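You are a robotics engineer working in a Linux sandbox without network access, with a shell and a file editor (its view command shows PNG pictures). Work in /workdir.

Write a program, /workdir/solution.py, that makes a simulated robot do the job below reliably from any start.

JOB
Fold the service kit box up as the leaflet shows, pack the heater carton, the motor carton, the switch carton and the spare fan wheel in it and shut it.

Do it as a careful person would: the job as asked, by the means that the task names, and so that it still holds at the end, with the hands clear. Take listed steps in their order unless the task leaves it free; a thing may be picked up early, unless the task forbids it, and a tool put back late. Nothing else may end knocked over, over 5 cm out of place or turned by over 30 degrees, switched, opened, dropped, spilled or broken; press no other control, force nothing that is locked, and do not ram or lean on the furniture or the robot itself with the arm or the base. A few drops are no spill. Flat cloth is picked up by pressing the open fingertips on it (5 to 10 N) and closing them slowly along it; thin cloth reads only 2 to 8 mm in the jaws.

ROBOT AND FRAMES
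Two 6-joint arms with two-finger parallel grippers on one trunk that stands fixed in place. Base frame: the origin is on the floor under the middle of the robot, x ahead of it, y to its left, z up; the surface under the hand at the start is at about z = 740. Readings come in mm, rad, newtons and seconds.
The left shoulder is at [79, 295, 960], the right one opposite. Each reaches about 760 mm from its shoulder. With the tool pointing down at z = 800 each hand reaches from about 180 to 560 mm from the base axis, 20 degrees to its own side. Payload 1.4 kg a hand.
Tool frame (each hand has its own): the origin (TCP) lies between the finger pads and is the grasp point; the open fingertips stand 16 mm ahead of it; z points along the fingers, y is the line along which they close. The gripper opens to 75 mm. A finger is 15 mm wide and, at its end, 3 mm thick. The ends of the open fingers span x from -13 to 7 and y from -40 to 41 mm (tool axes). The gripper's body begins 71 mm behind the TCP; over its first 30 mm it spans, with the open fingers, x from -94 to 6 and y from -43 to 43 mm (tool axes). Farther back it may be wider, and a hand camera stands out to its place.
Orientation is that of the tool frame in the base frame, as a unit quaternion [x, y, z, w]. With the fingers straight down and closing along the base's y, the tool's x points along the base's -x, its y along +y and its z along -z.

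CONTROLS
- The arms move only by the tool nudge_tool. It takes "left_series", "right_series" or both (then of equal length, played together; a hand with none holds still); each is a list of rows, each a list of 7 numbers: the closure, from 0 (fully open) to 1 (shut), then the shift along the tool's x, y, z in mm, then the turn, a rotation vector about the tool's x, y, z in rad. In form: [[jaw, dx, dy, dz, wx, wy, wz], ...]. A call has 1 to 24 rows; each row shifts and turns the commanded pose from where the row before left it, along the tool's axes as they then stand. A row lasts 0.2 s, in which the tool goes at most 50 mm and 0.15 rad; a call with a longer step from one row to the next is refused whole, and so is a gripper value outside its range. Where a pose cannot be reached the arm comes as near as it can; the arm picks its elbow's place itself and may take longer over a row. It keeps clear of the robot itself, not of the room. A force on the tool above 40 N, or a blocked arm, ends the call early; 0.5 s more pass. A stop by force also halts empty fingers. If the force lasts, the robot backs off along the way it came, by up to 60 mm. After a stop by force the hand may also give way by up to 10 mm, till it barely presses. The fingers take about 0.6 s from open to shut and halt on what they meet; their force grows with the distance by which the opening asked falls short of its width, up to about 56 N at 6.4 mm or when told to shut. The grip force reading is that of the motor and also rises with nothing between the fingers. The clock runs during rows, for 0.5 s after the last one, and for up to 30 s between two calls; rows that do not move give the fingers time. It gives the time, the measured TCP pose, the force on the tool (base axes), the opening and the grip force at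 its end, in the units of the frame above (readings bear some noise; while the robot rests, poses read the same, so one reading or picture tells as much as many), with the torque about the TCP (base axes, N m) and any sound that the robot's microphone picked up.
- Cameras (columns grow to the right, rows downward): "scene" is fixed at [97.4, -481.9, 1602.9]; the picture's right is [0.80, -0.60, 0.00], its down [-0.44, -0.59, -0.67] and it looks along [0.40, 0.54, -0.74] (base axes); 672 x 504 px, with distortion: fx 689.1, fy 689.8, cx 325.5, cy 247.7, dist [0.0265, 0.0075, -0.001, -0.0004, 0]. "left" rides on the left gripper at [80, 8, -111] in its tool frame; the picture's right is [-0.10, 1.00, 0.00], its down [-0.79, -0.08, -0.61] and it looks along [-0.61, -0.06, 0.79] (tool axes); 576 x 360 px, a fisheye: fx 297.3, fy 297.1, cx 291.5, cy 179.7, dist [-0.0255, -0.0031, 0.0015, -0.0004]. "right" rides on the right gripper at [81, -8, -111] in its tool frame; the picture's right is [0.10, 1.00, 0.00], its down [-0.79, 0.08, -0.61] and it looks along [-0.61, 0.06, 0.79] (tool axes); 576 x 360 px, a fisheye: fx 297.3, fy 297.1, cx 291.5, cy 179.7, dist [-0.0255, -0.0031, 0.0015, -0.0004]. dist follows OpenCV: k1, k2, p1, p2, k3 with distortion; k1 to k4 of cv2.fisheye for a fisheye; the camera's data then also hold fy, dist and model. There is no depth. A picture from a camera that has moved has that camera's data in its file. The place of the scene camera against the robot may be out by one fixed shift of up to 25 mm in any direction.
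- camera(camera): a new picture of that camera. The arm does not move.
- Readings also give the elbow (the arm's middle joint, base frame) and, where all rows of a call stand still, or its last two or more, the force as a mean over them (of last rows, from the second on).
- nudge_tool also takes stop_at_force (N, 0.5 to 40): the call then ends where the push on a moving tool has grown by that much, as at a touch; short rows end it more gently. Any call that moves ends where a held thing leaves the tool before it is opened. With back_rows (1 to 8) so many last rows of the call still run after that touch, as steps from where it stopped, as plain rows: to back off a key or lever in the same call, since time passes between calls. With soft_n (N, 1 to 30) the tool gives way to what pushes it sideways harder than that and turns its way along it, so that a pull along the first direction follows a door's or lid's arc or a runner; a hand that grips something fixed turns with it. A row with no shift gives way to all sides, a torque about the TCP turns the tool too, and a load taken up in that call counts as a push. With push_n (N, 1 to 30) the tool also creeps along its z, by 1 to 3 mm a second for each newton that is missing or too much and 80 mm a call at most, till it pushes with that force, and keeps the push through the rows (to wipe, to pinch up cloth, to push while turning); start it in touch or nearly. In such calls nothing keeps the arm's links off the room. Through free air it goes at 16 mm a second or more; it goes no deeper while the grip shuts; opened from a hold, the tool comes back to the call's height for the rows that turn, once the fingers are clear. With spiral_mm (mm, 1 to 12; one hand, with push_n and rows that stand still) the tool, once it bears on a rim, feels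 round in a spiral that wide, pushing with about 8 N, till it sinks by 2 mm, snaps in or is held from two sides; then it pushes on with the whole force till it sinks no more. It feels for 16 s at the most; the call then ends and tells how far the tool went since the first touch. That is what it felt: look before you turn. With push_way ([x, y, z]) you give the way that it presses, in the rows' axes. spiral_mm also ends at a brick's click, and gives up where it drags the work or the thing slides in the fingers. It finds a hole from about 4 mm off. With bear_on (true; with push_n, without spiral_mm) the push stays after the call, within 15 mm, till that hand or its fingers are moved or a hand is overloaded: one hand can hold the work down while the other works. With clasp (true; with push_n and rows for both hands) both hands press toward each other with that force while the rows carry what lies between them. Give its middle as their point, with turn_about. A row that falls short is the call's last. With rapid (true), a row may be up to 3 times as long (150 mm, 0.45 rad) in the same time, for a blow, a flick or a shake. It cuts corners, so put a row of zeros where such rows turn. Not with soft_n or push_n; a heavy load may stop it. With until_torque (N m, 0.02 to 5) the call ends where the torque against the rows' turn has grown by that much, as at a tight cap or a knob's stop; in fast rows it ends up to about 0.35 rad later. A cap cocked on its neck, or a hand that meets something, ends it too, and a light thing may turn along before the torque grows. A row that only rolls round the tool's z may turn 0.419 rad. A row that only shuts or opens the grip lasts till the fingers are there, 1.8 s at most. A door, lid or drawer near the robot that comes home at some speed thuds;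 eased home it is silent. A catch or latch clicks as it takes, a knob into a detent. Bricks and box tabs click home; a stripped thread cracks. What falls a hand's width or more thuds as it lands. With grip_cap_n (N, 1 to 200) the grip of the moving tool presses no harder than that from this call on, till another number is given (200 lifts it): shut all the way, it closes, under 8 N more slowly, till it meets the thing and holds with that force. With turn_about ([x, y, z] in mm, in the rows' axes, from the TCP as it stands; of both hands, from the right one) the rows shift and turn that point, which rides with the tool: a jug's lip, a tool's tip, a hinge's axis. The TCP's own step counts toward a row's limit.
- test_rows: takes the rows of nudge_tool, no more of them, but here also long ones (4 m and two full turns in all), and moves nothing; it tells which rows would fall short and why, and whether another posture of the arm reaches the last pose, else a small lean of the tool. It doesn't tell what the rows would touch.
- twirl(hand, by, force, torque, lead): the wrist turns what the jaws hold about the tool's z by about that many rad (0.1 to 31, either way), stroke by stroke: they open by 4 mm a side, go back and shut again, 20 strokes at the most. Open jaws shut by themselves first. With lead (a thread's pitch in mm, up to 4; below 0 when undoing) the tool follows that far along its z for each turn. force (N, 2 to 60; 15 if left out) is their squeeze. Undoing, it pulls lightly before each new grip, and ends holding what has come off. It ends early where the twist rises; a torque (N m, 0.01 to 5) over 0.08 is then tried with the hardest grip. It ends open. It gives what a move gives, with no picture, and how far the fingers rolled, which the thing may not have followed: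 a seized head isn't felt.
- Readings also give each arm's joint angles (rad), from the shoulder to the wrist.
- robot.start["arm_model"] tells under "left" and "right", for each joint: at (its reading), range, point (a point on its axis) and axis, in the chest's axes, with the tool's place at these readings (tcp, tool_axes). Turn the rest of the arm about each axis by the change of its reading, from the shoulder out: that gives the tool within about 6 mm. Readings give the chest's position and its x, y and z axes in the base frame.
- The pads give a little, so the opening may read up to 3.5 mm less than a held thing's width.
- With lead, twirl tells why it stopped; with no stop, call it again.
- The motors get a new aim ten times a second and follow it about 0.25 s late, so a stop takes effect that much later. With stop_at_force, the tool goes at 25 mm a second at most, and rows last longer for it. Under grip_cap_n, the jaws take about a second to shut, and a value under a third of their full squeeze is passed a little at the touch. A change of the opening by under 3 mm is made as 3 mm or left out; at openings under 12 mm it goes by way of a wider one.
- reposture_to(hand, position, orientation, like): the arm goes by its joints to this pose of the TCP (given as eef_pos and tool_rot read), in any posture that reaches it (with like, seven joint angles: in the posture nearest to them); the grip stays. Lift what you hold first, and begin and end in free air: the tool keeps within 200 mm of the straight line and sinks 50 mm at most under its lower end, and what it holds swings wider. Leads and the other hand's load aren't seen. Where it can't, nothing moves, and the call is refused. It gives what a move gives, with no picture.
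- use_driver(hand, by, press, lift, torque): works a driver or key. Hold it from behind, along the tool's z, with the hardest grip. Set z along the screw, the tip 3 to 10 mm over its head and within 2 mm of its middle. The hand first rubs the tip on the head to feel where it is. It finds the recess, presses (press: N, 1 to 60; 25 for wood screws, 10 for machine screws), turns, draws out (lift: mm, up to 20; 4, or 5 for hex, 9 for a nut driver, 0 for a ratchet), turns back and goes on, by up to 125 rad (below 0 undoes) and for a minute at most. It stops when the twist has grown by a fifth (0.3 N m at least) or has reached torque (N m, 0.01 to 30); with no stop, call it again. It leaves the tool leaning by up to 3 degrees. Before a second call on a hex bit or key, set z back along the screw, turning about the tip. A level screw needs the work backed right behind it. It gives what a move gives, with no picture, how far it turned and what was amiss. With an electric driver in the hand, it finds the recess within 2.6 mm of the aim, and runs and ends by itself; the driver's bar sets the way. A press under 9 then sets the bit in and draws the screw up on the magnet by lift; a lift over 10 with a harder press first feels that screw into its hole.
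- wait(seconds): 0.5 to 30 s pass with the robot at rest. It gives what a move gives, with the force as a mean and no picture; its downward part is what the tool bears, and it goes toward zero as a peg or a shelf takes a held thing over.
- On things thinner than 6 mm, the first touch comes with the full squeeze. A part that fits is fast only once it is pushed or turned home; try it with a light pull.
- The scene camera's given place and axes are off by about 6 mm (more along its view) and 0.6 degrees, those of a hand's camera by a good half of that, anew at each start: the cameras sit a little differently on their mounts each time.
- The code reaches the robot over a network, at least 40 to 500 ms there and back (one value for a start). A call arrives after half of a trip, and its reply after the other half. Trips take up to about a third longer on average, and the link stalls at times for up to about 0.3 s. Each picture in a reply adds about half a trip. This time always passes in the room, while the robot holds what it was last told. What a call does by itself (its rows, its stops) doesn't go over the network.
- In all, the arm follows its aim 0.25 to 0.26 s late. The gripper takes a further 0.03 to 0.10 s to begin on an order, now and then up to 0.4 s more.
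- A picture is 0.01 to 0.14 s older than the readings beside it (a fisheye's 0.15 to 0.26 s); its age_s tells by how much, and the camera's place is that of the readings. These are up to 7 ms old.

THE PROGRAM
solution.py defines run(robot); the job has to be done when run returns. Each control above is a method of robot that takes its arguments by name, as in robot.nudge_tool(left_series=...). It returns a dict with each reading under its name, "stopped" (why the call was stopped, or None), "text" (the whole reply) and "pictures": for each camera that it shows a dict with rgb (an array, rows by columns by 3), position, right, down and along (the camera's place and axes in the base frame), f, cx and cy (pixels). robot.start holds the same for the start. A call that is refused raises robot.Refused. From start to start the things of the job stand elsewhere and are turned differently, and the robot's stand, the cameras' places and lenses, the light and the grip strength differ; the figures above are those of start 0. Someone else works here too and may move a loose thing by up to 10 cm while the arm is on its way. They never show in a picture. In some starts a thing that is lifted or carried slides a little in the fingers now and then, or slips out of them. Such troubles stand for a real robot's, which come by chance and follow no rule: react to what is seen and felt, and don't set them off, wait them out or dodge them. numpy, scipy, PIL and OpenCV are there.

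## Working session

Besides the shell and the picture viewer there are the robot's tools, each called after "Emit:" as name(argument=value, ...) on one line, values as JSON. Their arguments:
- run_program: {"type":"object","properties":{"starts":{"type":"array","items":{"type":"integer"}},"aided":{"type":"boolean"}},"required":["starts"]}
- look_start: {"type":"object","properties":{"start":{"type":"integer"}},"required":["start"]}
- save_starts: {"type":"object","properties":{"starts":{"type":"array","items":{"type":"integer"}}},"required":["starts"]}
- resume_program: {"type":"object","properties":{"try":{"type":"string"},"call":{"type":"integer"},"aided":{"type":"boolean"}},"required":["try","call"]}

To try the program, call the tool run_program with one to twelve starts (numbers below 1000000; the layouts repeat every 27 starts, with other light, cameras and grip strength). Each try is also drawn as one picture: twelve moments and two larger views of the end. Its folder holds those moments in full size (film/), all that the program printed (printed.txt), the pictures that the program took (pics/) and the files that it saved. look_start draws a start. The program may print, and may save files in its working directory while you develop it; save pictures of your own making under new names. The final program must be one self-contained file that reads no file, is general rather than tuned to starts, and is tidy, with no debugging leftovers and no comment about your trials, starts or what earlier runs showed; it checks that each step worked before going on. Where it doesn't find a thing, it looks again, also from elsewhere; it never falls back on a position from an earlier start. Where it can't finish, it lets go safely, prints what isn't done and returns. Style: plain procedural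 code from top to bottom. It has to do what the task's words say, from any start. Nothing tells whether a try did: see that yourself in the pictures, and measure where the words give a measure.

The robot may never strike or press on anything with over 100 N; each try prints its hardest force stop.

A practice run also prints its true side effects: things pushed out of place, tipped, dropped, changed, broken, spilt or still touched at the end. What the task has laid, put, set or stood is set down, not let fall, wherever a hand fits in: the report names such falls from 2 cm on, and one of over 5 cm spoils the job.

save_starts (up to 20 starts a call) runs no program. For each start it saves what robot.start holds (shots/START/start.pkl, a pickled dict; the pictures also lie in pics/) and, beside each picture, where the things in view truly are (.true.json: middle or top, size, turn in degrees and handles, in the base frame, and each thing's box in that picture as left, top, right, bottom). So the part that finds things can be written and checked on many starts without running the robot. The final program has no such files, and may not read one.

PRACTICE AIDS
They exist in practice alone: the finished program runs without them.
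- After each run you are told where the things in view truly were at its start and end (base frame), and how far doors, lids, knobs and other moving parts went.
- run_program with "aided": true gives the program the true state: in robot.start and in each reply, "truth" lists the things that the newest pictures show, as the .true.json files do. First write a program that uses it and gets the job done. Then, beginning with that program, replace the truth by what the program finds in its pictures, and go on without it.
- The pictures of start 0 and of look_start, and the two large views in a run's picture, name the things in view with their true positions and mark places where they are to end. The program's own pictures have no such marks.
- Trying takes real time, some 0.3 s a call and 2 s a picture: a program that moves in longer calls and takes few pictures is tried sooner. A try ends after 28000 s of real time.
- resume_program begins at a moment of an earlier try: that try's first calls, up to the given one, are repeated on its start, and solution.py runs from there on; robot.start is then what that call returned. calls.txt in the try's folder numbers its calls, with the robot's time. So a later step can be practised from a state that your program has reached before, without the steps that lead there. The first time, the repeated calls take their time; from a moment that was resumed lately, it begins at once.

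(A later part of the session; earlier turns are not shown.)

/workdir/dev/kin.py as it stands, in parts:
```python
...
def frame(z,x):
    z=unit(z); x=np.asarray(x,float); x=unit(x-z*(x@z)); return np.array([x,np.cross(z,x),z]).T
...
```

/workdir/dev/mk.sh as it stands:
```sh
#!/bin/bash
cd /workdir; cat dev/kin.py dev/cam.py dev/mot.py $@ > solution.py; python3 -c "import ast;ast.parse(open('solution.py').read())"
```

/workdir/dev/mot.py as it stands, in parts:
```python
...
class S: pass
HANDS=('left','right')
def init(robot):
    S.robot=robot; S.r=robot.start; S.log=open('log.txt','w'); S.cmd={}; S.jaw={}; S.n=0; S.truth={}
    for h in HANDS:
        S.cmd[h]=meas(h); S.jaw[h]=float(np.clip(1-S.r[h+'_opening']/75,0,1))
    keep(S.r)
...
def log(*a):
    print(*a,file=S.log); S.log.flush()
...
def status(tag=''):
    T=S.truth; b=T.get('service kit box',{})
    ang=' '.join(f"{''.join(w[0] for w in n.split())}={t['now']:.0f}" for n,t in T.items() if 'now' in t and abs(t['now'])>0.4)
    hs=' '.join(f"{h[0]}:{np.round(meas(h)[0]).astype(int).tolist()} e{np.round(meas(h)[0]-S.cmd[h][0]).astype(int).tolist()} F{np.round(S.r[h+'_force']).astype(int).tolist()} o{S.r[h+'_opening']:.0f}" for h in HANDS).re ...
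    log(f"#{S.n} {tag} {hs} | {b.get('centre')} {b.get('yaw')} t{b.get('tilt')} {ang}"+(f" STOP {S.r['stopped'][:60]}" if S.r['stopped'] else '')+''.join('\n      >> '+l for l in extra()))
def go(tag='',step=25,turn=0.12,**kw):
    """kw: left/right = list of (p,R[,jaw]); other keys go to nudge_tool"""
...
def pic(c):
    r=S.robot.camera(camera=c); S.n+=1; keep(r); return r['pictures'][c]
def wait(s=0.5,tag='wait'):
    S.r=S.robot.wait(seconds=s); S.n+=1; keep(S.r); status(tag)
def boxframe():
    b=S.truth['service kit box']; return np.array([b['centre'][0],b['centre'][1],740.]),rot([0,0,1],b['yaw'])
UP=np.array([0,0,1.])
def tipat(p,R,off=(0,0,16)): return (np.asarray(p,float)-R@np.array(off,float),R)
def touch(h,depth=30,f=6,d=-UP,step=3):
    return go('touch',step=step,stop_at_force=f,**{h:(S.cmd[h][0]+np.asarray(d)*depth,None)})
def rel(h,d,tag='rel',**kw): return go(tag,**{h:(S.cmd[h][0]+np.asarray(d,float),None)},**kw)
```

View /workdir/v/a.png

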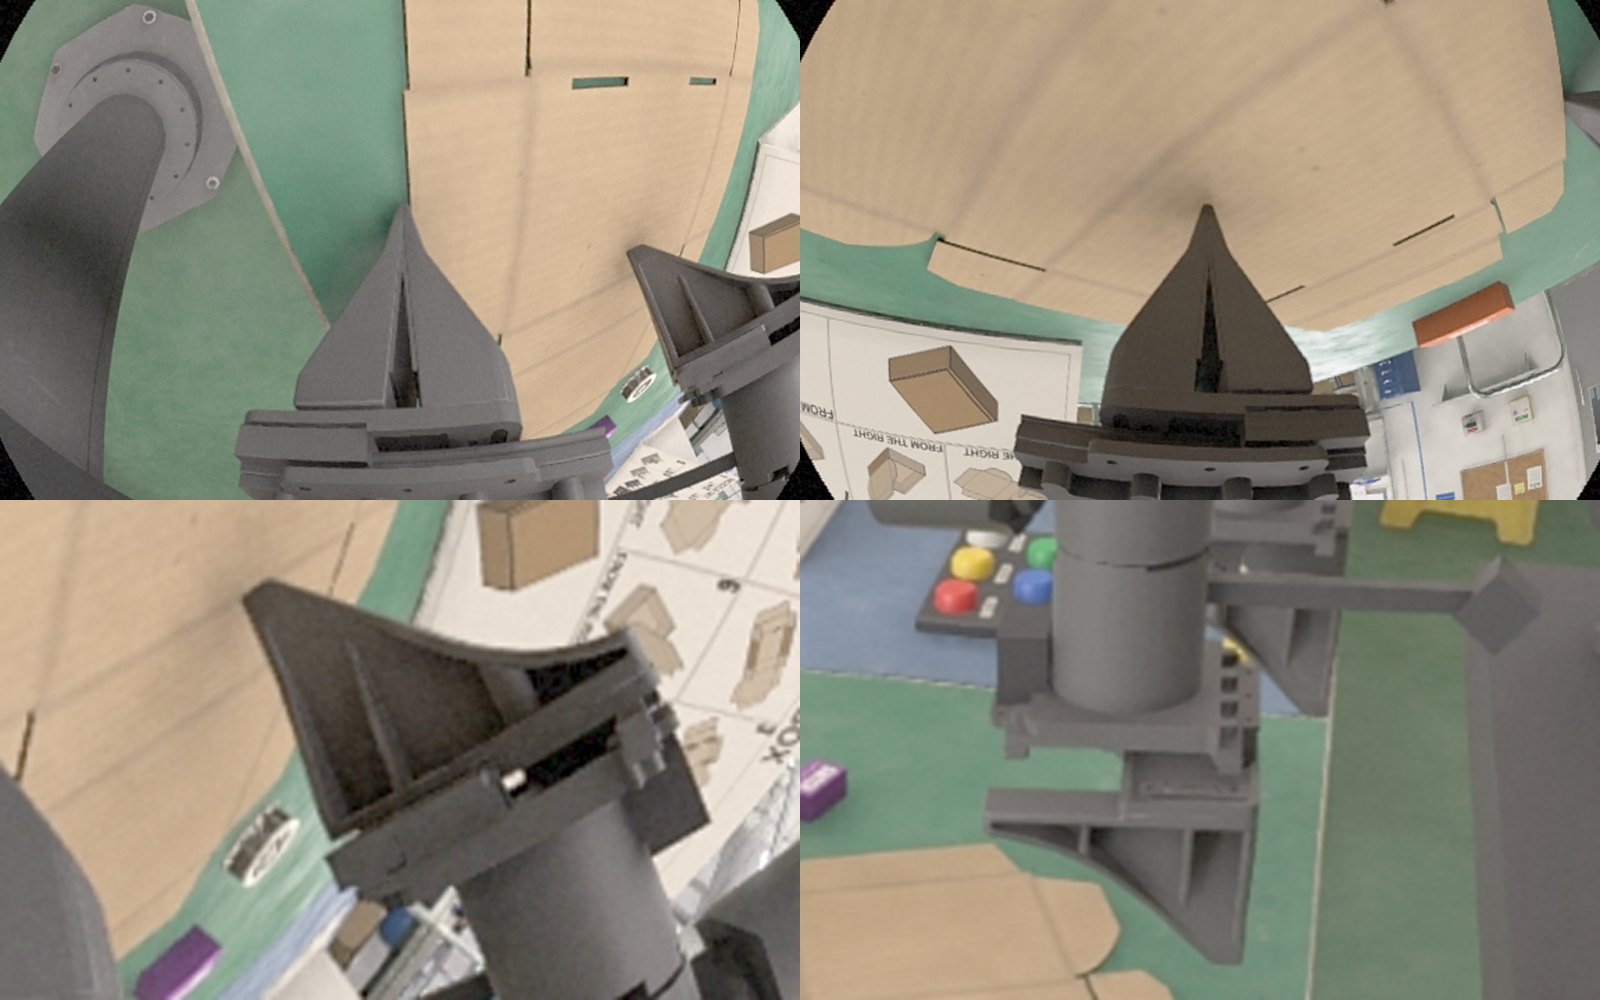

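```bash
cd /workdir; cat > dev/e1.py <<'E'
def run(robot):
    init(robot)
    o,B=boxframe(); W=lambda x,y,z=0:o+B@np.array([x,y,z],float)
    RR=frame([0.4,0.4,-1],[-1,-0.8,0])
    inward=B@np.array([-1.,0,0]); along=np.cross(UP,inward)
    go('over',right=(*tipat(W(20,55,100),RR),1.0))
    go('over',right=(*tipat(W(20,55,15),RR),1.0))
    touch('right')
    for i in range(8):
        rel('right',[0,0,-4]); 
        if S.r['right_force'][2]>16: break
    wait(1)
    for el,jaw,down in [(40,0.0,3),(40,1.0,3),(65,0.0,3),(85,1.0,2)]:
        log('=== variant',el,jaw,down)
        o,B=boxframe()
        e=np.radians(el); RL=frame(inward*np.cos(e)-UP*np.sin(e),along)
        sgn=-np.sign(RL[2,1]); off=(3,sgn*37.5*(1-jaw),16)
        go('over',left=(*tipat(W(147,-20,90),RL,off),jaw))
        go('over',left=(*tipat(W(147,-20,15),RL,off),jaw))
        touch('left'); rel('left',[0,0,-down]); 
        for i in range(4):
            rel('left',inward*6)
            if i==2: pic('left')
        for i in range(4):
            rel('left',UP*4)
        pic('left')
        rel('left',-inward*25+UP*10)
        wait(1)
E
dev/mk.sh dev/e1.py
```

```text
(no output)
```

Emit:
run_program(starts=[1], aided=true)

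```text
start 1: the program ran to its end; ended at 101 s after 76 calls; force stops 0; side effects: svc box back is still touched; picture: runs/006_start1/film.png
truly, at the start (base frame, mm): service kit box middle [511.0, 88.0, 741.0], turned 179.0 degrees; heater carton middle [481.0, 478.0, 753.0], turned 80.0 degrees; service kit box inside top [511.0, 86.0, 743.0], turned 179.0 degrees; motor carton middle [572.0, 407.0, 753.0], turned -8.0 degrees; switch carton middle [534.0, -333.0, 751.0], turned 137.0 degrees; spare fan wheel middle [454.0, -291.0, 748.0], turned 149.0 degrees; yellow banded nozzle middle [370.0, -550.0, 763.0], turned -90.0 degrees; service kit box right front ear middle [402.0, 186.0, 741.0], turned to -0.0 degrees (shut 90.0, open 0.0); blue banded nozzle middle [445.0, -590.0, 767.0], turned -90.0 degrees; service kit box right side middle [399.0, 91.0, 741.0], turned to -0.0 degrees (shut 90.0, open 0.0); red banded nozzle middle [370.0, -630.0, 767.0], turned -90.0 degrees; service kit box front wall middle [513.0, 182.0, 741.0], turned to -0.0 degrees (shut 90.0, open 0.0); service kit box wall top middle [514.0, 209.0, 741.0], turned to -0.0 degrees (shut 90.0, open 0.0); service kit box inner wall middle [514.0, 237.0, 741.0], turned to 0.0 degrees (shut 90.0, open 0.0); service kit box right back ear middle [397.0, -3.0, 741.0], turned to 0.0 degrees (shut 90.0, open 0.0); green banded nozzle middle [445.0, -680.0, 770.0], turned -90.0 degrees
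truly, at the end (base frame, mm): service kit box middle [543.0, 86.0, 742.0], turned 173.0 degrees; heater carton middle [481.0, 478.0, 753.0], turned 80.0 degrees; service kit box inside top [543.0, 84.0, 743.0], turned 173.0 degrees; motor carton middle [572.0, 407.0, 753.0], turned -8.0 degrees; switch carton middle [534.0, -333.0, 751.0], turned 137.0 degrees; spare fan wheel middle [454.0, -291.0, 748.0], turned 149.0 degrees; service kit box back wall middle [532.0, -7.0, 741.0], turned to -0.0 degrees (shut 90.0, open 0.0); service kit box right back ear middle [422.0, 6.0, 742.0], turned to 0.0 degrees (shut 90.0, open 0.0); service kit box right side middle [433.0, 99.0, 741.0], turned to -0.0 degrees (shut 90.0, open 0.0); service kit box lid middle [522.0, -95.0, 741.0], turned to 0.0 degrees (shut 90.0, open 0.0); service kit box right front ear middle [445.0, 193.0, 742.0], turned to 0.0 degrees (shut 90.0, open 0.0); service kit box right lid wing middle [421.0, -86.0, 742.0], turned to 0.0 degrees (shut 90.0, open 0.0); service kit box left back ear middle [642.0, -20.0, 742.0], turned to 0.0 degrees (shut 90.0, open 0.0); service kit box left side middle [654.0, 72.0, 742.0], turned to 0.0 degrees (shut 90.0, open 0.0); service kit box front wall middle [555.0, 179.0, 741.0], turned to -0.0 degrees (shut 90.0, open 0.0); service kit box left lid wing middle [621.0, -110.0, 742.0], turned to 0.0 degrees (shut 90.0, open 0.0)
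truly, parts that move: service kit box right front ear turns from 90 (shut) to 0 (open) degrees: -0 at the start, -0 to -0 on the way, 0 at the end; service kit box right side turns from 90 (shut) to 0 (open) degrees: -0 at the start, -0 to -0 on the way, -0 at the end; service kit box front wall turns from 90 (shut) to 0 (open) degrees: -0 at the start, -0 to -0 on the way, -0 at the end; service kit box wall top turns from 90 (shut) to 0 (open) degrees: -0 at the start, -0 to -0 on the way, -0 at the end; service kit box inner wall turns from 90 (shut) to 0 (open) degrees: 0 at the start, 0 to 0 on the way, 0 at the end; service kit box right back ear turns from 90 (shut) to 0 (open) degrees: 0 at the start, 0 to 0 on the way, 0 at the end; service kit box back wall turns from 90 (shut) to 0 (open) degrees: -0 at the start, -0 to -0 on the way, -0 at the end; service kit box lid turns from 90 (shut) to 0 (open) degrees: -0 at the start, -0 to -0 on the way, 0 at the end
```

```bash
cd /workdir; cat $(ls -d runs/* | tail -1)/log.txt | sed 's/stopped in row.*//; s/\.0//g' | awk '{ if (NR<12) print; else {sub(/ r:.*\|/," |"); print} }' | cut -c1-200
```

```text
#1 over l:[352,179,951] e[0,0,0] F[0,0,0] o75 r:[483,26,856] e[-1,-2,2] F[-7,-6,-1] o0 | [511, 88, 741] 179 t0 
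#2 over l:[352,178,951] e[0,0,0] F[0,0,-2] o75 r:[485,29,773] e[0,1,4] F[-1,-2,2] o0 | [511, 88, 742] 179 t0 
#3 touch l:[352,179,951] e[0,0,0] F[-1,0,0] o75 r:[486,28,773] e[0,0,0] F[2,2,1] o0 | [511, 88, 741] 179 t0  STOP 
#4 rel l:[352,178,951] e[0,0,0] F[-1,0,0] o75 r:[485,29,773] e[-1,1,4] F[1,0,1] o0 | [511, 88, 741] 179 t0 
#5 rel l:[352,179,951] e[0,0,0] F[0,0,0] o75 r:[485,28,772] e[-1,0,7] F[2,1,3] o0 | [511, 88, 741] 179 t0 
#6 rel l:[352,179,951] e[0,0,0] F[0,0,0] o75 r:[485,28,772] e[0,0,10] F[-5,-3,4] o0 | [511, 88, 741] 179 t0 
#7 rel l:[352,179,951] e[0,0,0] F[0,0,0] o75 r:[486,28,771] e[0,0,14] F[1,0,7] o0 | [511, 88, 741] 179 t0 
#8 rel l:[352,179,951] e[0,0,0] F[1,0,0] o75 r:[485,29,771] e[-1,1,18] F[-5,-4,9] o0 | [511, 88, 741] 179 t0 
#9 rel l:[352,178,951] e[0,0,0] F[0,0,0] o75 r:[486,29,771] e[0,1,21] F[-3,-2,7] o0 | [512, 89, 741] 179 t0 
#10 rel l:[352,178,951] e[0,0,0] F[0,1,0] o75 r:[487,31,771] e[2,3,26] F[1,1,9] o0 | [513, 90, 741] 179 t0 
#11 rel l:[352,178,951] e[0,0,0] F[0,0,-1] o75 r:[488,31,770] e[2,3,29] F[-5,-3,10] o0 | [514, 90, 741] 179 t0 
#12 wait l:[352,178,951] e[0,0,0] F[0,-1,0] o75 | [514, 90, 741] 179 t0 
=== variant 40 0 3
#13 over l:[380,107,872] e[1,-3,3] F[0,1,1] o75 | [514, 90, 741] 179 t0 
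#14 over l:[378,109,796] e[-1,0,2] F[-1,-1,2] o75 | [514, 91, 741] 179 t0 
#15 touch l:[378,110,784] e[0,0,0] F[0,-1,-1] o75 | [514, 91, 742] 179 t0  STOP 
#16 rel l:[378,110,783] e[0,0,2] F[-3,1,5] o75 | [514, 91, 742] 179 t0 
#17 rel l:[384,111,783] e[0,1,3] F[-2,1,4] o75 | [515, 91, 742] 179 t0 
#18 rel l:[388,110,784] e[-2,0,4] F[-3,1,0] o75 | [515, 91, 741] 179 t0 
#19 rel l:[398,111,784] e[2,1,3] F[-3,1,2] o75 | [523, 90, 742] 176 t0 
#21 rel l:[404,110,784] e[2,0,3] F[-3,2,2] o75 | [528, 90, 742] 175 t0 
#22 rel l:[404,110,785] e[2,0,0] F[1,-1,-1] o75 | [528, 90, 742] 175 t0 
#23 rel l:[403,111,786] e[1,1,-3] F[-1,0,-3] o75 | [528, 90, 742] 175 t0 
#24 rel l:[402,110,790] e[0,0,-3] F[3,-2,-5] o75 | [528, 90, 741] 175 t0 
#25 rel l:[402,110,793] e[0,1,-4] F[0,0,-1] o75 | [528, 90, 741] 175 t0 
#27 rel l:[378,109,804] e[1,-1,-2] F[4,-3,-4] o75 | [528, 90, 742] 175 t0 
#28 wait l:[378,109,804] e[1,-1,-3] F[0,0,-2] o75 | [528, 90, 741] 175 t0 
=== variant 40 1 3
#29 over l:[371,120,839] e[0,0,-1] F[2,-2,-3] o0 | [528, 90, 741] 175 t0 
#30 over l:[370,119,768] e[0,-1,3] F[-1,-1,4] o0 | [528, 90, 741] 175 t0 
#31 touch l:[371,119,754] e[0,0,0] F[1,0,-1] o0 | [528, 90, 742] 175 t0  STOP 
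#32 rel l:[371,120,754] e[0,0,3] F[-1,1,4] o0 | [528, 90, 742] 175 t0 
#33 rel l:[374,120,754] e[-3,1,3] F[-2,1,3] o0 | [528, 90, 742] 175 t0 
#34 rel l:[381,119,754] e[-2,0,3] F[-4,1,1] o0 | [529, 90, 741] 175 t0 
#35 rel l:[391,118,755] e[2,-1,4] F[-3,1,4] o0 | [538, 87, 742] 174 t0 
#37 rel l:[398,117,757] e[2,-2,6] F[-1,-1,-1] o0 | [543, 86, 742] 173 t0 
#38 rel l:[396,118,755] e[1,0,0] F[1,-2,-4] o0 | [543, 86, 742] 173 t0 
#39 rel l:[396,118,758] e[1,0,-1] F[0,0,-2] o0 | [543, 86, 742] 173 t0 
#40 rel l:[396,119,763] e[1,0,0] F[1,-2,-3] o0 | [543, 86, 742] 173 t0 
#41 rel l:[396,119,767] e[1,0,-1] F[1,-2,-4] o0 | [543, 86, 742] 173 t0 
#43 rel l:[371,119,777] e[1,0,0] F[2,-1,-5] o0 | [543, 86, 742] 173 t0 
#44 wait l:[371,119,777] e[1,0,-1] F[0,-1,-1] o0 | [543, 86, 742] 173 t0 
=== variant 65 0 3
#45 over l:[412,123,838] e[0,0,0] F[-3,3,0] o60 | [543, 86, 742] 173 t0 
      >> left hand out of reach, approached as far as the arm can: row 4 (row 4: the arm would meet the other arm; short by 4 mm and 017 rad)
#46 over l:[413,122,840] e[0,0,0] F[-2,2,0] o75 | [543, 86, 742] 173 t0 
      >> left hand out of reach, approached as far as the arm can: row 1 (row 1: the arm would meet the other arm; short by 15 mm and 035 rad)
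#47 touch l:[413,122,840] e[0,0,0] F[-1,1,1] o75 | [543, 86, 742] 173 t0 
      >> left hand out of reach, approached as far as the arm can: row 1 (row 1: the arm would meet the other arm; short by 4 mm and 0 rad)
#48 rel l:[414,121,838] e[1,-1,1] F[-1,0,1] o75 | [543, 86, 742] 173 t0 
#49 rel l:[414,121,838] e[0,0,0] F[-1,0,0] o75 | [543, 86, 742] 173 t0 
      >> left hand out of reach, approached as far as the arm can: row 1 (row 1: the arm would meet the other arm; short by 7 mm and 0 rad)
#50 rel l:[414,121,838] e[0,0,0] F[0,1,0] o75 | [543, 86, 742] 173 t0 
      >> left hand out of reach, approached as far as the arm can: row 1 (row 1: the arm would meet the other arm; short by 6 mm and 0 rad)
#51 rel l:[414,121,838] e[0,0,0] F[0,0,1] o75 | [543, 86, 742] 173 t0 
      >> left hand out of reach, approached as far as the arm can: row 1 (row 1: the arm would meet the other arm; short by 6 mm and 0 rad)
#53 rel l:[414,121,838] e[0,0,0] F[-1,0,0] o75 | [543, 86, 742] 173 t0 
      >> left hand out of reach, approached as far as the arm can: row 1 (row 1: the arm would meet the other arm; short by 6 mm and 0 rad)
#54 rel l:[414,121,837] e[0,0,0] F[0,0,1] o75 | [543, 86, 742] 173 t0 
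      >> left hand out of reach, approached as far as the arm can: row 1 (row 1: the arm would meet the other arm; short by 4 mm and 0 rad)
#55 rel l:[414,121,837] e[0,0,0] F[-1,-1,1] o75 | [543, 86, 742] 173 t0 
      >> left hand out of reach, approached as far as the arm can: row 1 (row 1: the arm would meet the other arm; short by 5 mm and 0 rad)
#56 rel l:[414,121,837] e[0,0,0] F[0,0,0] o75 | [543, 86, 742] 173 t0 
      >> left hand out of reach, approached as far as the arm can: row 1 (row 1: the arm would meet the other arm; short by 4 mm and 0 rad)
#57 rel l:[414,121,837] e[0,0,0] F[-1,-1,1] o75 | [543, 86, 742] 173 t0 
      >> left hand out of reach, approached as far as the arm can: row 1 (row 1: the arm would meet the other arm; short by 4 mm and 0 rad)
#59 rel l:[392,121,845] e[3,-1,-2] F[2,-1,-1] o75 | [543, 86, 742] 173 t0 
#60 wait l:[392,121,845] e[3,-1,-2] F[1,-1,0] o75 | [543, 86, 742] 173 t0 
=== variant 85 1 2
#61 over l:[392,121,848] e[0,0,0] F[-4,2,-1] o37 | [543, 86, 742] 173 t0 
      >> left hand out of reach, approached as far as the arm can: row 2 (row 2: the arm would meet the other arm; short by 2 mm and 0.105 rad)
#62 over l:[391,121,846] e[0,0,0] F[-1,1,0] o0 | [543, 86, 742] 173 t0 
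      >> left hand out of reach, approached as far as the arm can: row 1 (row 1: the arm would meet the other arm; short by 19 mm and 07 rad)
#63 touch l:[394,121,819] e[2,0,4] F[0,-1,1] o0 | [543, 86, 742] 173 t0 
#64 rel l:[392,120,817] e[1,-1,4] F[2,0,1] o0 | [543, 86, 742] 173 t0 
#65 rel l:[397,123,815] e[0,2,2] F[-2,1,0] o0 | [543, 86, 742] 173 t0 
#66 rel l:[399,122,816] e[0,0,0] F[-4,3,0] o0 | [543, 86, 742] 173 t0 
      >> left hand out of reach, approached as far as the arm can: row 1 (row 1: the arm would meet the other arm; short by 5 mm and 0 rad)
#67 rel l:[399,122,816] e[0,0,0] F[0,0,0] o0 | [543, 86, 742] 173 t0 
      >> left hand out of reach, approached as far as the arm can: row 1 (row 1: the arm would meet the other arm; short by 6 mm and 0 rad)
#69 rel l:[399,122,816] e[0,0,0] F[-1,0,0] o0 | [543, 86, 742] 173 t0 
      >> left hand out of reach, approached as far as the arm can: row 1 (row 1: the arm would meet the other arm; short by 6 mm and 0 rad)
#70 rel l:[400,122,816] e[0,0,0] F[-1,1,1] o0 | [543, 86, 742] 173 t0 
      >> left hand out of reach, approached as far as the arm can: row 1 (row 1: the arm would meet the other arm; short by 4 mm and 0 rad)
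#71 rel l:[400,122,816] e[0,0,0] F[-1,1,1] o0 | [543, 86, 742] 173 t0 
      >> left hand out of reach, approached as far as the arm can: row 1 (row 1: the arm would meet the other arm; short by 4 mm and 0 rad)
#72 rel l:[400,122,816] e[0,0,0] F[-1,1,0] o0 | [543, 86, 742] 173 t0 
      >> left hand out of reach, approached as far as the arm can: row 1 (row 1: the arm would meet the other arm; short by 4 mm and 0 rad)
#73 rel l:[400,122,816] e[0,0,0] F[0,1,0] o0 | [543, 86, 742] 173 t0 
      >> left hand out of reach, approached as far as the arm can: row 1 (row 1: the arm would meet the other arm; short by 3 mm and 0 rad)
#75 rel l:[378,124,822] e[3,1,-4] F[0,-1,-1] o0 | [543, 86, 742] 173 t0 
#76 wait l:[377,124,822] e[3,1,-4] F[1,-2,0] o0 | [543, 86, 742] 173 t0 
```

```bash
cd /workdir; grep -E '^#(16|19|21|27|34|37|44) ' runs/006*/log.txt | sed 's/\.0//g' | cut -c1-150; python3 dev/sheet.py 6 3 0.9 0:3; cp v/s.png v/a.png;  python3 dev/sheet.py 6 3 0.77 film 1,2,4; python3 -c "
import cv2,numpy as np
a=cv2.imread('v/a.png');b=cv2.imread('v/s.png');w=min(a.shape[1],b.shape[1]);cv2.imwrite('v/s.png',np.vstack([a[:,:w],b[:,:w]]))"
```

```text
#16 rel l:[378,110,783] e[0,0,2] F[-3,1,5] o75 r:[488,31,773] e[2,3,32] F[1,1,2] o0 | [514, 91, 742] 179 t0 
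#19 rel l:[398,111,784] e[2,1,3] F[-3,1,2] o75 r:[489,31,773] e[3,3,32] F[0,1,1] o0 | [523, 90, 742] 176 t0 
#21 rel l:[404,110,784] e[2,0,3] F[-3,2,2] o75 r:[489,31,773] e[3,3,32] F[1,0,0] o0 | [528, 90, 742] 175 t0 
#27 rel l:[378,109,804] e[1,-1,-2] F[4,-3,-4] o75 r:[489,31,773] e[3,3,32] F[1,0,1] o0 | [528, 90, 742] 175 t0 
#34 rel l:[381,119,754] e[-2,0,3] F[-4,1,1] o0 r:[489,31,774] e[3,3,33] F[1,-1,1] o0 | [529, 90, 741] 175 t0 
#37 rel l:[398,117,757] e[2,-2,6] F[-1,-1,-1] o0 r:[489,31,774] e[3,3,33] F[0,0,1] o0 | [543, 86, 742] 173 t0 
#44 wait l:[371,119,777] e[1,0,-1] F[0,-1,-1] o0 r:[489,31,774] e[3,3,33] F[0,0,0] o0 | [543, 86, 742] 173 t0 
3 (324, 1554, 3)
3 (308, 1479, 3)
```

View /workdir/v/s.png

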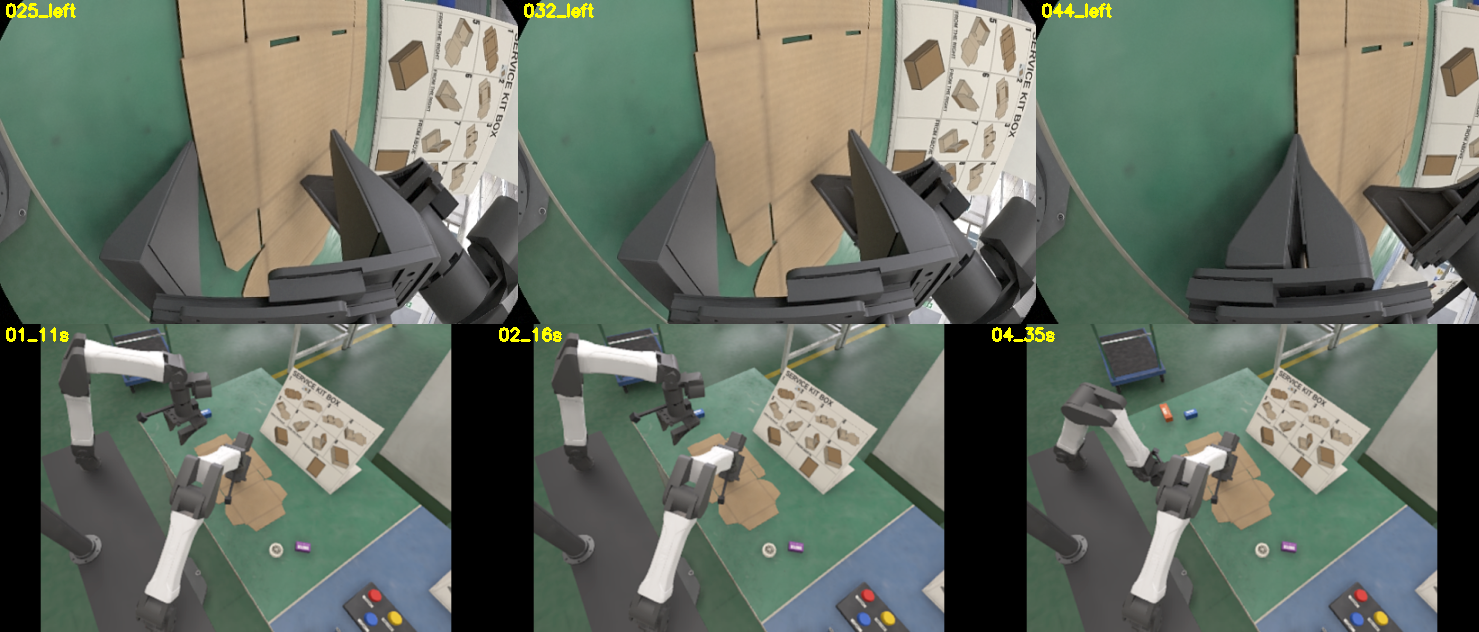

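```bash
cd /workdir; grep -E '^#(12|13|14) ' runs/006*/log.txt | sed 's/\.0//g' | cut -c1-150; python3 - <<'E'
s=open('dev/mot.py').read()
s=s.replace("""o{S.r[h+'_opening']:.0f}" for h in HANDS)""","""o{S.r[h+'_opening']:.0f}" for h in S.show)""").replace("S.truth={}\n","S.truth={}; S.show=HANDS\n",1)
s=s.replace("""| {b.get('centre')} {b.get('yaw')} t{b.get('tilt')} {ang}\"""","""| {' '.join(str(int(x)) for x in b.get('centre',[]))} y{b.get('yaw',0):.0f} t{b.get('tilt')} {ang}\"""").replace("""f" STOP {S.r['stopped'][:60]}\"""","""(' touch' if 'as was asked' in S.r['stopped'] else f" STOP {S.r['stopped'][:160]}")""")
s+='''
def bear(h,n,way=-UP,rows=6):
    R=S.cmd[h][1]
    return go('bear',push_n=n,bear_on=True,push_way=[float(x) for x in R.T@np.asarray(way,float)],**{h:[(None,None)]*rows})
'''
open('dev/mot.py','w').write(s)
E
cat > dev/e1.py <<'E'
def run(robot):
    init(robot)
    o,B=boxframe(); W=lambda x,y,z=0:o+B@np.array([x,y,z],float)
    RR=frame([0.5,0.4,-1],[-1,-0.8,0])
    inward=B@np.array([-1.,0,0]); along=np.cross(UP,inward)
    go('over',right=(*tipat(W(0,58,100),RR),1.0))
    go('over',right=(*tipat(W(0,58,25),RR),1.0))
    touch('right')
    bear('right',15)
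    for el,jaw,down in [(40,0.0,3),(40,1.0,3),(60,1.0,3)]:
        log('=== variant',el,jaw,down)
        o,B=boxframe()
        e=np.radians(el); RL=frame(inward*np.cos(e)-UP*np.sin(e),along)
        sgn=-np.sign(RL[2,1]); off=(3,sgn*37.5*(1-jaw),16)
        go('over',left=(*tipat(W(147,-45,60),RL,off),jaw))
        go('over',left=(*tipat(W(147,-45,15),RL,off),jaw))
        touch('left'); rel('left',[0,0,-down]); 
        for i in range(3):
            rel('left',inward*8)
        pic('left')
        for i in range(3):
            rel('left',UP*6+inward*1)
        pic('left')
        if S.truth['right side']['now']>3: break
        rel('left',-inward*25+UP*10)
    for i in range(6):
        rel('left',UP*4+inward*8)
    pic('left')
    rel('left',-inward*50+UP*20)
    wait(2)
E
dev/mk.sh dev/e1.py
```

```text
#12 wait l:[352,178,951] e[0,0,0] F[0,-1,0] o75 r:[488,31,770] e[2,3,29] F[-4,-3,11] o0 | [514, 90, 741] 179 t0 
#13 over l:[380,107,872] e[1,-3,3] F[0,1,1] o75 r:[488,32,770] e[2,4,29] F[-4,-3,10] o0 | [514, 90, 741] 179 t0 
#14 over l:[378,109,796] e[-1,0,2] F[-1,-1,2] o75 r:[488,32,770] e[2,4,29] F[-4,-3,10] o0 | [514, 91, 741] 179 t0 
```

Emit:
run_program(starts=[1], aided=true)

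```text
start 1: the program ran to its end; ended at 72 s after 52 calls; force stops 0; side effects: svc box back is still touched; picture: runs/007_start1/film.png
truly, at the start (base frame, mm): service kit box middle [511.0, 88.0, 741.0], turned 179.0 degrees; heater carton middle [481.0, 478.0, 753.0], turned 80.0 degrees; service kit box inside top [511.0, 86.0, 743.0], turned 179.0 degrees; motor carton middle [572.0, 407.0, 753.0], turned -8.0 degrees; switch carton middle [534.0, -333.0, 751.0], turned 137.0 degrees; spare fan wheel middle [454.0, -291.0, 748.0], turned 149.0 degrees; yellow banded nozzle middle [370.0, -550.0, 763.0], turned -90.0 degrees; service kit box right front ear middle [402.0, 186.0, 741.0], turned to -0.0 degrees (shut 90.0, open 0.0); blue banded nozzle middle [445.0, -590.0, 767.0], turned -90.0 degrees; service kit box right side middle [399.0, 91.0, 741.0], turned to -0.0 degrees (shut 90.0, open 0.0); red banded nozzle middle [370.0, -630.0, 767.0], turned -90.0 degrees; service kit box front wall middle [513.0, 182.0, 741.0], turned to -0.0 degrees (shut 90.0, open 0.0); service kit box wall top middle [514.0, 209.0, 741.0], turned to -0.0 degrees (shut 90.0, open 0.0); service kit box inner wall middle [514.0, 237.0, 741.0], turned to 0.0 degrees (shut 90.0, open 0.0); service kit box right back ear middle [397.0, -3.0, 741.0], turned to 0.0 degrees (shut 90.0, open 0.0); green banded nozzle middle [445.0, -680.0, 770.0], turned -90.0 degrees
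truly, at the end (base frame, mm): service kit box middle [533.0, 99.0, 741.0], turned 176.0 degrees; heater carton middle [481.0, 478.0, 753.0], turned 80.0 degrees; service kit box inside top [533.0, 98.0, 743.0], turned 176.0 degrees; motor carton middle [572.0, 407.0, 753.0], turned -8.0 degrees; switch carton middle [534.0, -333.0, 751.0], turned 137.0 degrees; spare fan wheel middle [454.0, -291.0, 748.0], turned 149.0 degrees; service kit box back wall middle [526.0, 6.0, 741.0], turned to -0.0 degrees (shut 90.0, open 0.0); service kit box right side middle [422.0, 108.0, 742.0], turned to 0.0 degrees (shut 90.0, open 0.0); service kit box lid middle [519.0, -82.0, 741.0], turned to 0.0 degrees (shut 90.0, open 0.0); service kit box right front ear middle [429.0, 202.0, 742.0], turned to 0.0 degrees (shut 90.0, open 0.0); service kit box right back ear middle [415.0, 15.0, 742.0], turned to 0.0 degrees (shut 90.0, open 0.0); service kit box left back ear middle [637.0, -2.0, 742.0], turned to 0.0 degrees (shut 90.0, open 0.0); service kit box left side middle [644.0, 91.0, 742.0], turned to 0.0 degrees (shut 90.0, open 0.0); service kit box right lid wing middle [419.0, -78.0, 742.0], turned to 0.0 degrees (shut 90.0, open 0.0); service kit box left lid wing middle [619.0, -93.0, 742.0], turned to 0.0 degrees (shut 90.0, open 0.0); service kit box front wall middle [540.0, 193.0, 742.0], turned to -0.0 degrees (shut 90.0, open 0.0)
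truly, parts that move: service kit box right front ear turns from 90 (shut) to 0 (open) degrees: -0 at the start, -0 to -0 on the way, 0 at the end; service kit box right side turns from 90 (shut) to 0 (open) degrees: -0 at the start, -0 to -0 on the way, 0 at the end; service kit box front wall turns from 90 (shut) to 0 (open) degrees: -0 at the start, -0 to -0 on the way, -0 at the end; service kit box wall top turns from 90 (shut) to 0 (open) degrees: -0 at the start, -0 to -0 on the way, 0 at the end; service kit box inner wall turns from 90 (shut) to 0 (open) degrees: 0 at the start, 0 to 0 on the way, 0 at the end; service kit box right back ear turns from 90 (shut) to 0 (open) degrees: 0 at the start, 0 to 0 on the way, 0 at the end; service kit box back wall turns from 90 (shut) to 0 (open) degrees: -0 at the start, -0 to -0 on the way, -0 at the end; service kit box lid turns from 90 (shut) to 0 (open) degrees: -0 at the start, -0 to -0 on the way, 0 at the end
```

```bash
cd /workdir; cat $(ls -d runs/* | tail -1)/log.txt | cut -c1-200
```

```text
#1 over l:[352,179,951] e[0,0,0] F[0,0,0] o75 r:[502,23,856] e[-2,-1,2] F[-3,-3,0] o0 | 511 88 741 y179 t0 
#2 over l:[352,179,951] e[0,0,0] F[0,0,-2] o75 r:[503,25,783] e[0,1,4] F[-1,-1,1] o0 | 511 88 741 y179 t0 
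#3 touch l:[352,178,951] e[0,0,0] F[-1,0,0] o75 r:[502,24,781] e[0,0,0] F[-1,0,0] o0 | 511 88 741 y179 t0  touch
#4 bear l:[352,179,951] e[0,0,0] F[0,0,1] o75 r:[507,29,773] e[0,0,0] F[-3,-3,6] o0 | 514 90 741 y179 t0 
=== variant 40 0.0 3
#5 over l:[381,134,840] e[1,-1,1] F[0,0,1] o75 r:[514,33,772] e[7,5,-1] F[-4,-3,10] o0 | 521 95 741 y179 t0 
#6 over l:[380,133,795] e[0,-1,1] F[-1,2,3] o75 r:[514,34,772] e[7,5,-1] F[-3,-3,10] o0 | 521 95 741 y179 t0 
#7 touch l:[380,134,784] e[0,0,0] F[1,0,1] o75 r:[514,34,772] e[7,5,-1] F[-4,-3,10] o0 | 521 95 741 y179 t0  touch
#8 rel l:[380,134,784] e[0,0,3] F[-2,1,4] o75 r:[514,34,772] e[7,5,-1] F[-4,-2,11] o0 | 521 95 741 y179 t0 
#9 rel l:[382,134,784] e[-5,0,3] F[-7,2,8] o75 r:[514,34,772] e[7,5,-1] F[-5,-3,10] o0 | 521 95 741 y179 t0 
#10 rel l:[385,132,783] e[-10,-2,2] F[-12,1,10] o75 r:[514,34,772] e[7,5,-1] F[-5,-3,10] o0 | 521 95 741 y179 t0 
#11 rel l:[390,131,783] e[-13,-3,2] F[-15,0,13] o75 r:[515,34,772] e[8,5,-1] F[-5,-3,12] o0 | 521 95 741 y179 t0 
#13 rel l:[403,134,787] e[-2,1,0] F[-1,1,2] o75 r:[516,35,772] e[9,6,0] F[-3,-3,9] o0 | 524 96 741 y178 t0 
#14 rel l:[403,136,788] e[-3,2,-5] F[0,-1,-2] o75 r:[516,35,772] e[9,6,0] F[-3,-3,10] o0 | 524 96 741 y178 t0 
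#15 rel l:[404,134,796] e[-2,0,-3] F[0,1,-1] o75 r:[516,35,772] e[9,6,0] F[-3,-3,10] o0 | 524 96 741 y178 t0 
#17 rel l:[382,135,806] e[1,1,-3] F[2,-1,-4] o75 r:[516,35,772] e[9,6,0] F[-3,-2,9] o0 | 524 96 741 y178 t0 
=== variant 40 1.0 3
#18 over l:[367,144,806] e[0,1,-4] F[2,-1,-1] o0 r:[516,35,772] e[9,6,0] F[-2,-2,10] o0 | 524 96 741 y178 t0 
#19 over l:[367,145,763] e[1,1,-2] F[-1,1,1] o0 r:[516,35,772] e[9,6,0] F[-3,-3,10] o0 | 524 96 741 y178 t0 
#20 touch l:[366,144,754] e[0,0,0] F[-1,1,0] o0 r:[516,35,772] e[9,6,0] F[-3,-4,10] o0 | 524 96 741 y178 t0  touch
#21 rel l:[368,145,754] e[1,1,3] F[-1,1,0] o0 r:[516,35,772] e[9,6,0] F[-4,-2,10] o0 | 524 96 741 y178 t0 
#22 rel l:[372,145,755] e[-3,1,4] F[-2,1,3] o0 r:[517,35,772] e[9,7,0] F[-4,-3,12] o0 | 525 96 741 y178 t0 
#23 rel l:[376,144,754] e[-6,0,2] F[-7,1,8] o0 r:[517,36,772] e[10,7,0] F[-3,-2,9] o0 | 525 97 741 y178 t0 
#24 rel l:[380,143,754] e[-10,0,3] F[-9,0,8] o0 r:[518,36,773] e[11,8,0] F[-3,-2,9] o0 | 528 97 741 y177 t0 
#26 rel l:[382,143,755] e[-9,-1,-2] F[-5,-3,-1] o0 r:[519,37,773] e[12,8,0] F[-3,-3,8] o0 | 529 98 741 y177 t0 
#27 rel l:[387,145,758] e[-6,1,-6] F[-2,0,-2] o0 r:[520,38,773] e[13,9,0] F[-2,-1,8] o0 | 532 99 741 y176 t0 
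#28 rel l:[392,143,768] e[-2,-1,-2] F[0,-1,-2] o0 r:[520,38,773] e[13,9,0] F[-3,-2,8] o0 | 532 99 741 y176 t0 
#30 rel l:[369,143,779] e[1,-1,0] F[2,0,-2] o0 r:[520,38,773] e[13,9,0] F[-3,-3,9] o0 | 532 99 741 y176 t0 
=== variant 60 1.0 3
#31 over l:[378,152,812] e[-3,1,-2] F[3,-3,-3] o0 r:[520,38,773] e[13,9,0] F[-3,-3,8] o0 | 532 99 741 y176 t0 
#32 over l:[379,150,774] e[-1,-1,5] F[0,0,2] o0 r:[520,38,773] e[13,9,0] F[-3,-2,9] o0 | 532 99 741 y176 t0 
#33 touch l:[379,151,756] e[0,0,0] F[-1,0,0] o0 r:[520,38,773] e[13,9,0] F[-3,-2,8] o0 | 532 99 741 y176 t0  touch
#34 rel l:[379,151,756] e[0,0,3] F[-1,1,2] o0 r:[520,38,773] e[13,9,0] F[-2,-2,8] o0 | 532 99 741 y176 t0 
#35 rel l:[380,151,756] e[-7,1,2] F[-8,0,7] o0 r:[520,38,773] e[13,9,0] F[-3,-2,9] o0 | 532 99 741 y176 t0 
#36 rel l:[381,151,756] e[-14,1,3] F[-11,0,11] o0 r:[520,38,773] e[13,9,0] F[-2,-2,8] o0 | 532 99 741 y176 t0 
#37 rel l:[382,152,756] e[-21,1,2] F[-14,0,15] o0 r:[520,38,773] e[13,9,0] F[-2,-1,8] o0 | 532 99 741 y176 t0 
#39 rel l:[404,152,764] e[0,2,4] F[-1,1,3] o0 r:[520,38,773] e[13,9,0] F[-4,-3,10] o0 | 533 99 741 y176 t0 
#40 rel l:[405,151,764] e[0,1,-1] F[-1,1,-2] o0 r:[520,38,773] e[13,9,0] F[-4,-2,9] o0 | 533 99 741 y176 t0 
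#41 rel l:[405,152,766] e[-1,1,-5] F[0,0,-1] o0 r:[520,38,773] e[13,9,0] F[-4,-2,10] o0 | 533 99 741 y176 t0 
#43 rel l:[383,151,779] e[1,0,-2] F[4,-3,-3] o0 r:[520,38,773] e[13,9,0] F[-3,-2,9] o0 | 533 99 741 y176 t0 
#44 rel l:[388,151,784] e[-1,0,-1] F[0,0,-2] o0 r:[520,38,773] e[13,9,0] F[-2,-2,8] o0 | 533 99 741 y176 t0 
#45 rel l:[396,152,788] e[-1,1,-1] F[-1,2,0] o0 r:[520,38,773] e[13,9,0] F[-3,-3,9] o0 | 533 99 741 y176 t0 
#46 rel l:[404,150,794] e[-1,-1,1] F[-2,0,0] o0 r:[521,38,773] e[13,9,0] F[-3,-2,8] o0 | 533 99 741 y176 t0 
#47 rel l:[413,150,799] e[0,0,2] F[-3,2,1] o0 r:[521,38,773] e[13,9,0] F[-2,-2,8] o0 | 533 99 741 y176 t0 
#48 rel l:[422,151,804] e[0,1,2] F[-4,1,1] o0 r:[521,38,773] e[13,9,0] F[-2,-2,9] o0 | 533 99 741 y176 t0 
#49 rel l:[429,152,806] e[0,2,0] F[-2,0,0] o0 r:[521,38,773] e[13,9,0] F[-2,-1,9] o0 | 533 99 741 y176 t0 
#51 rel l:[380,150,824] e[1,-1,-2] F[4,-2,-2] o0 r:[521,38,773] e[13,9,0] F[-2,-3,8] o0 | 533 99 741 y176 t0 
#52 wait l:[380,150,824] e[1,-1,-2] F[0,0,-1] o0 r:[521,38,773] e[14,9,0] F[-2,-2,8] o0 | 533 99 741 y176 t0 
```

```bash
cd /workdir; cat > dev/e1.py <<'E'
def run(robot):
    init(robot); S.show=('left',)
    go('away',right=(np.array([300,-300,950.]),None))
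    for tilt0,press in [(3,16),(8,24)]:
        log('=== variant',tilt0,press)
        o,B=boxframe(); W=lambda x,y,z=0:o+B@np.array([x,y,z],float)
        inward=B@np.array([-1.,0,0]); along=np.cross(UP,inward)
        Rt=lambda t:frame(inward*np.sin(np.radians(t))-UP*np.cos(np.radians(t)),along)
        RL=Rt(tilt0); sg=np.sign(RL[:,1]@inward)
        go('over',left=(*tipat(W(106,-20,60),RL),0.0))
        go('over',left=(*tipat(W(106,-20,15),RL),0.0))
        touch('left'); rel('left',[0,0,-press]); pic('left')
        for w in (68,62,58):
            go('close',left=[(None,None,1-w/75)]*2)
        pic('left')
        A=S.cmd['left'][0]+RL@np.array([0,sg*29,16])
        for t,w in [(-3,55),(-9,52),(-16,49),(-24,46),(-32,43)]:
            R=Rt(t); p=A-R@np.array([0,sg*29,16])
            go('tilt',left=[(p,R,1-w/75)],turn=0.04)
        pic('left')
        go('open',left=[(None,None,0)]*2)
        rel('left',UP*70)
        wait(2)
        if S.truth['right side']['now']>3: break
    pic('left')
E
dev/mk.sh dev/e1.py
```

```text
(no output)
```

Emit:
run_program(starts=[5], aided=true)

```text
start 5: the program ran to its end; ended at 47 s after 38 calls; force stops 0; side effects: svc box is still touched; picture: runs/008_start5/film.png
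truly, at the start (base frame, mm): service kit box middle [423.0, 6.0, 741.0], turned 172.0 degrees; heater carton middle [442.0, 275.0, 753.0], turned 2.0 degrees; service kit box inside top [422.0, 4.0, 743.0], turned 172.0 degrees; motor carton middle [692.0, 149.0, 753.0], turned -20.0 degrees; switch carton middle [465.0, -357.0, 751.0], turned -180.0 degrees; spare fan wheel middle [513.0, -282.0, 748.0], turned -163.0 degrees; service kit box right side middle [312.0, 20.0, 741.0], turned to 0.0 degrees (shut 90.0, open 0.0); service kit box right front ear middle [325.0, 114.0, 741.0], turned to -0.0 degrees (shut 90.0, open 0.0); service kit box right lid wing middle [299.0, -165.0, 741.0], turned to 0.0 degrees (shut 90.0, open 0.0); service kit box right back ear middle [300.0, -72.0, 741.0], turned to 0.0 degrees (shut 90.0, open 0.0); service kit box lid middle [399.0, -175.0, 741.0], turned to -0.0 degrees (shut 90.0, open 0.0); service kit box back wall middle [410.0, -87.0, 741.0], turned to -0.0 degrees (shut 90.0, open 0.0); service kit box front wall middle [435.0, 99.0, 741.0], turned to -0.0 degrees (shut 90.0, open 0.0); service kit box wall top middle [439.0, 126.0, 741.0], turned to -0.0 degrees (shut 90.0, open 0.0); service kit box lid flap middle [388.0, -258.0, 741.0], turned to 0.0 degrees (shut 90.0, open 0.0); service kit box inner wall middle [442.0, 153.0, 741.0], turned to -0.0 degrees (shut 90.0, open 0.0)
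truly, at the end (base frame, mm): service kit box middle [427.0, 5.0, 741.0], turned 172.0 degrees; heater carton middle [442.0, 275.0, 753.0], turned 2.0 degrees; service kit box inside top [427.0, 4.0, 743.0], turned 172.0 degrees; motor carton middle [692.0, 149.0, 753.0], turned -20.0 degrees; switch carton middle [465.0, -357.0, 751.0], turned -180.0 degrees; spare fan wheel middle [513.0, -282.0, 748.0], turned -163.0 degrees; service kit box right side middle [317.0, 20.0, 742.0], turned to 0.0 degrees (shut 90.0, open 0.0); service kit box right front ear middle [330.0, 114.0, 742.0], turned to 0.1 degrees (shut 90.0, open 0.0); service kit box right back ear middle [305.0, -72.0, 742.0], turned to 0.0 degrees (shut 90.0, open 0.0); service kit box front wall middle [439.0, 98.0, 742.0], turned to 0.0 degrees (shut 90.0, open 0.0); service kit box wall top middle [443.0, 126.0, 742.0], turned to -0.0 degrees (shut 90.0, open 0.0); service kit box back wall middle [414.0, -88.0, 742.0], turned to 0.0 degrees (shut 90.0, open 0.0); service kit box inner wall middle [447.0, 153.0, 742.0], turned to -0.0 degrees (shut 90.0, open 0.0); service kit box right lid wing middle [303.0, -165.0, 742.0], turned to 0.0 degrees (shut 90.0, open 0.0); service kit box left side middle [537.0, -9.0, 742.0], turned to 0.0 degrees (shut 90.0, open 0.0); service kit box lid middle [403.0, -175.0, 742.0], turned to -0.0 degrees (shut 90.0, open 0.0)
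truly, parts that move: service kit box right side turns from 90 (shut) to 0 (open) degrees: 0 at the start, -0.1 to 0 on the way, 0 at the end; service kit box right front ear turns from 90 (shut) to 0 (open) degrees: -0 at the start, -0 to 0.1 on the way, 0.1 at the end; service kit box right lid wing turns from 90 (shut) to 0 (open) degrees: 0 at the start, 0 to 0 on the way, 0 at the end; service kit box right back ear turns from 90 (shut) to 0 (open) degrees: 0 at the start, 0 to 0 on the way, 0 at the end; service kit box lid turns from 90 (shut) to 0 (open) degrees: -0 at the start, -0 to -0 on the way, -0 at the end; service kit box back wall turns from 90 (shut) to 0 (open) degrees: -0 at the start, -0 to -0 on the way, 0 at the end; service kit box front wall turns from 90 (shut) to 0 (open) degrees: -0 at the start, -0 to -0 on the way, 0 at the end; service kit box wall top turns from 90 (shut) to 0 (open) degrees: -0 at the start, -0 to -0 on the way, -0 at the end
```

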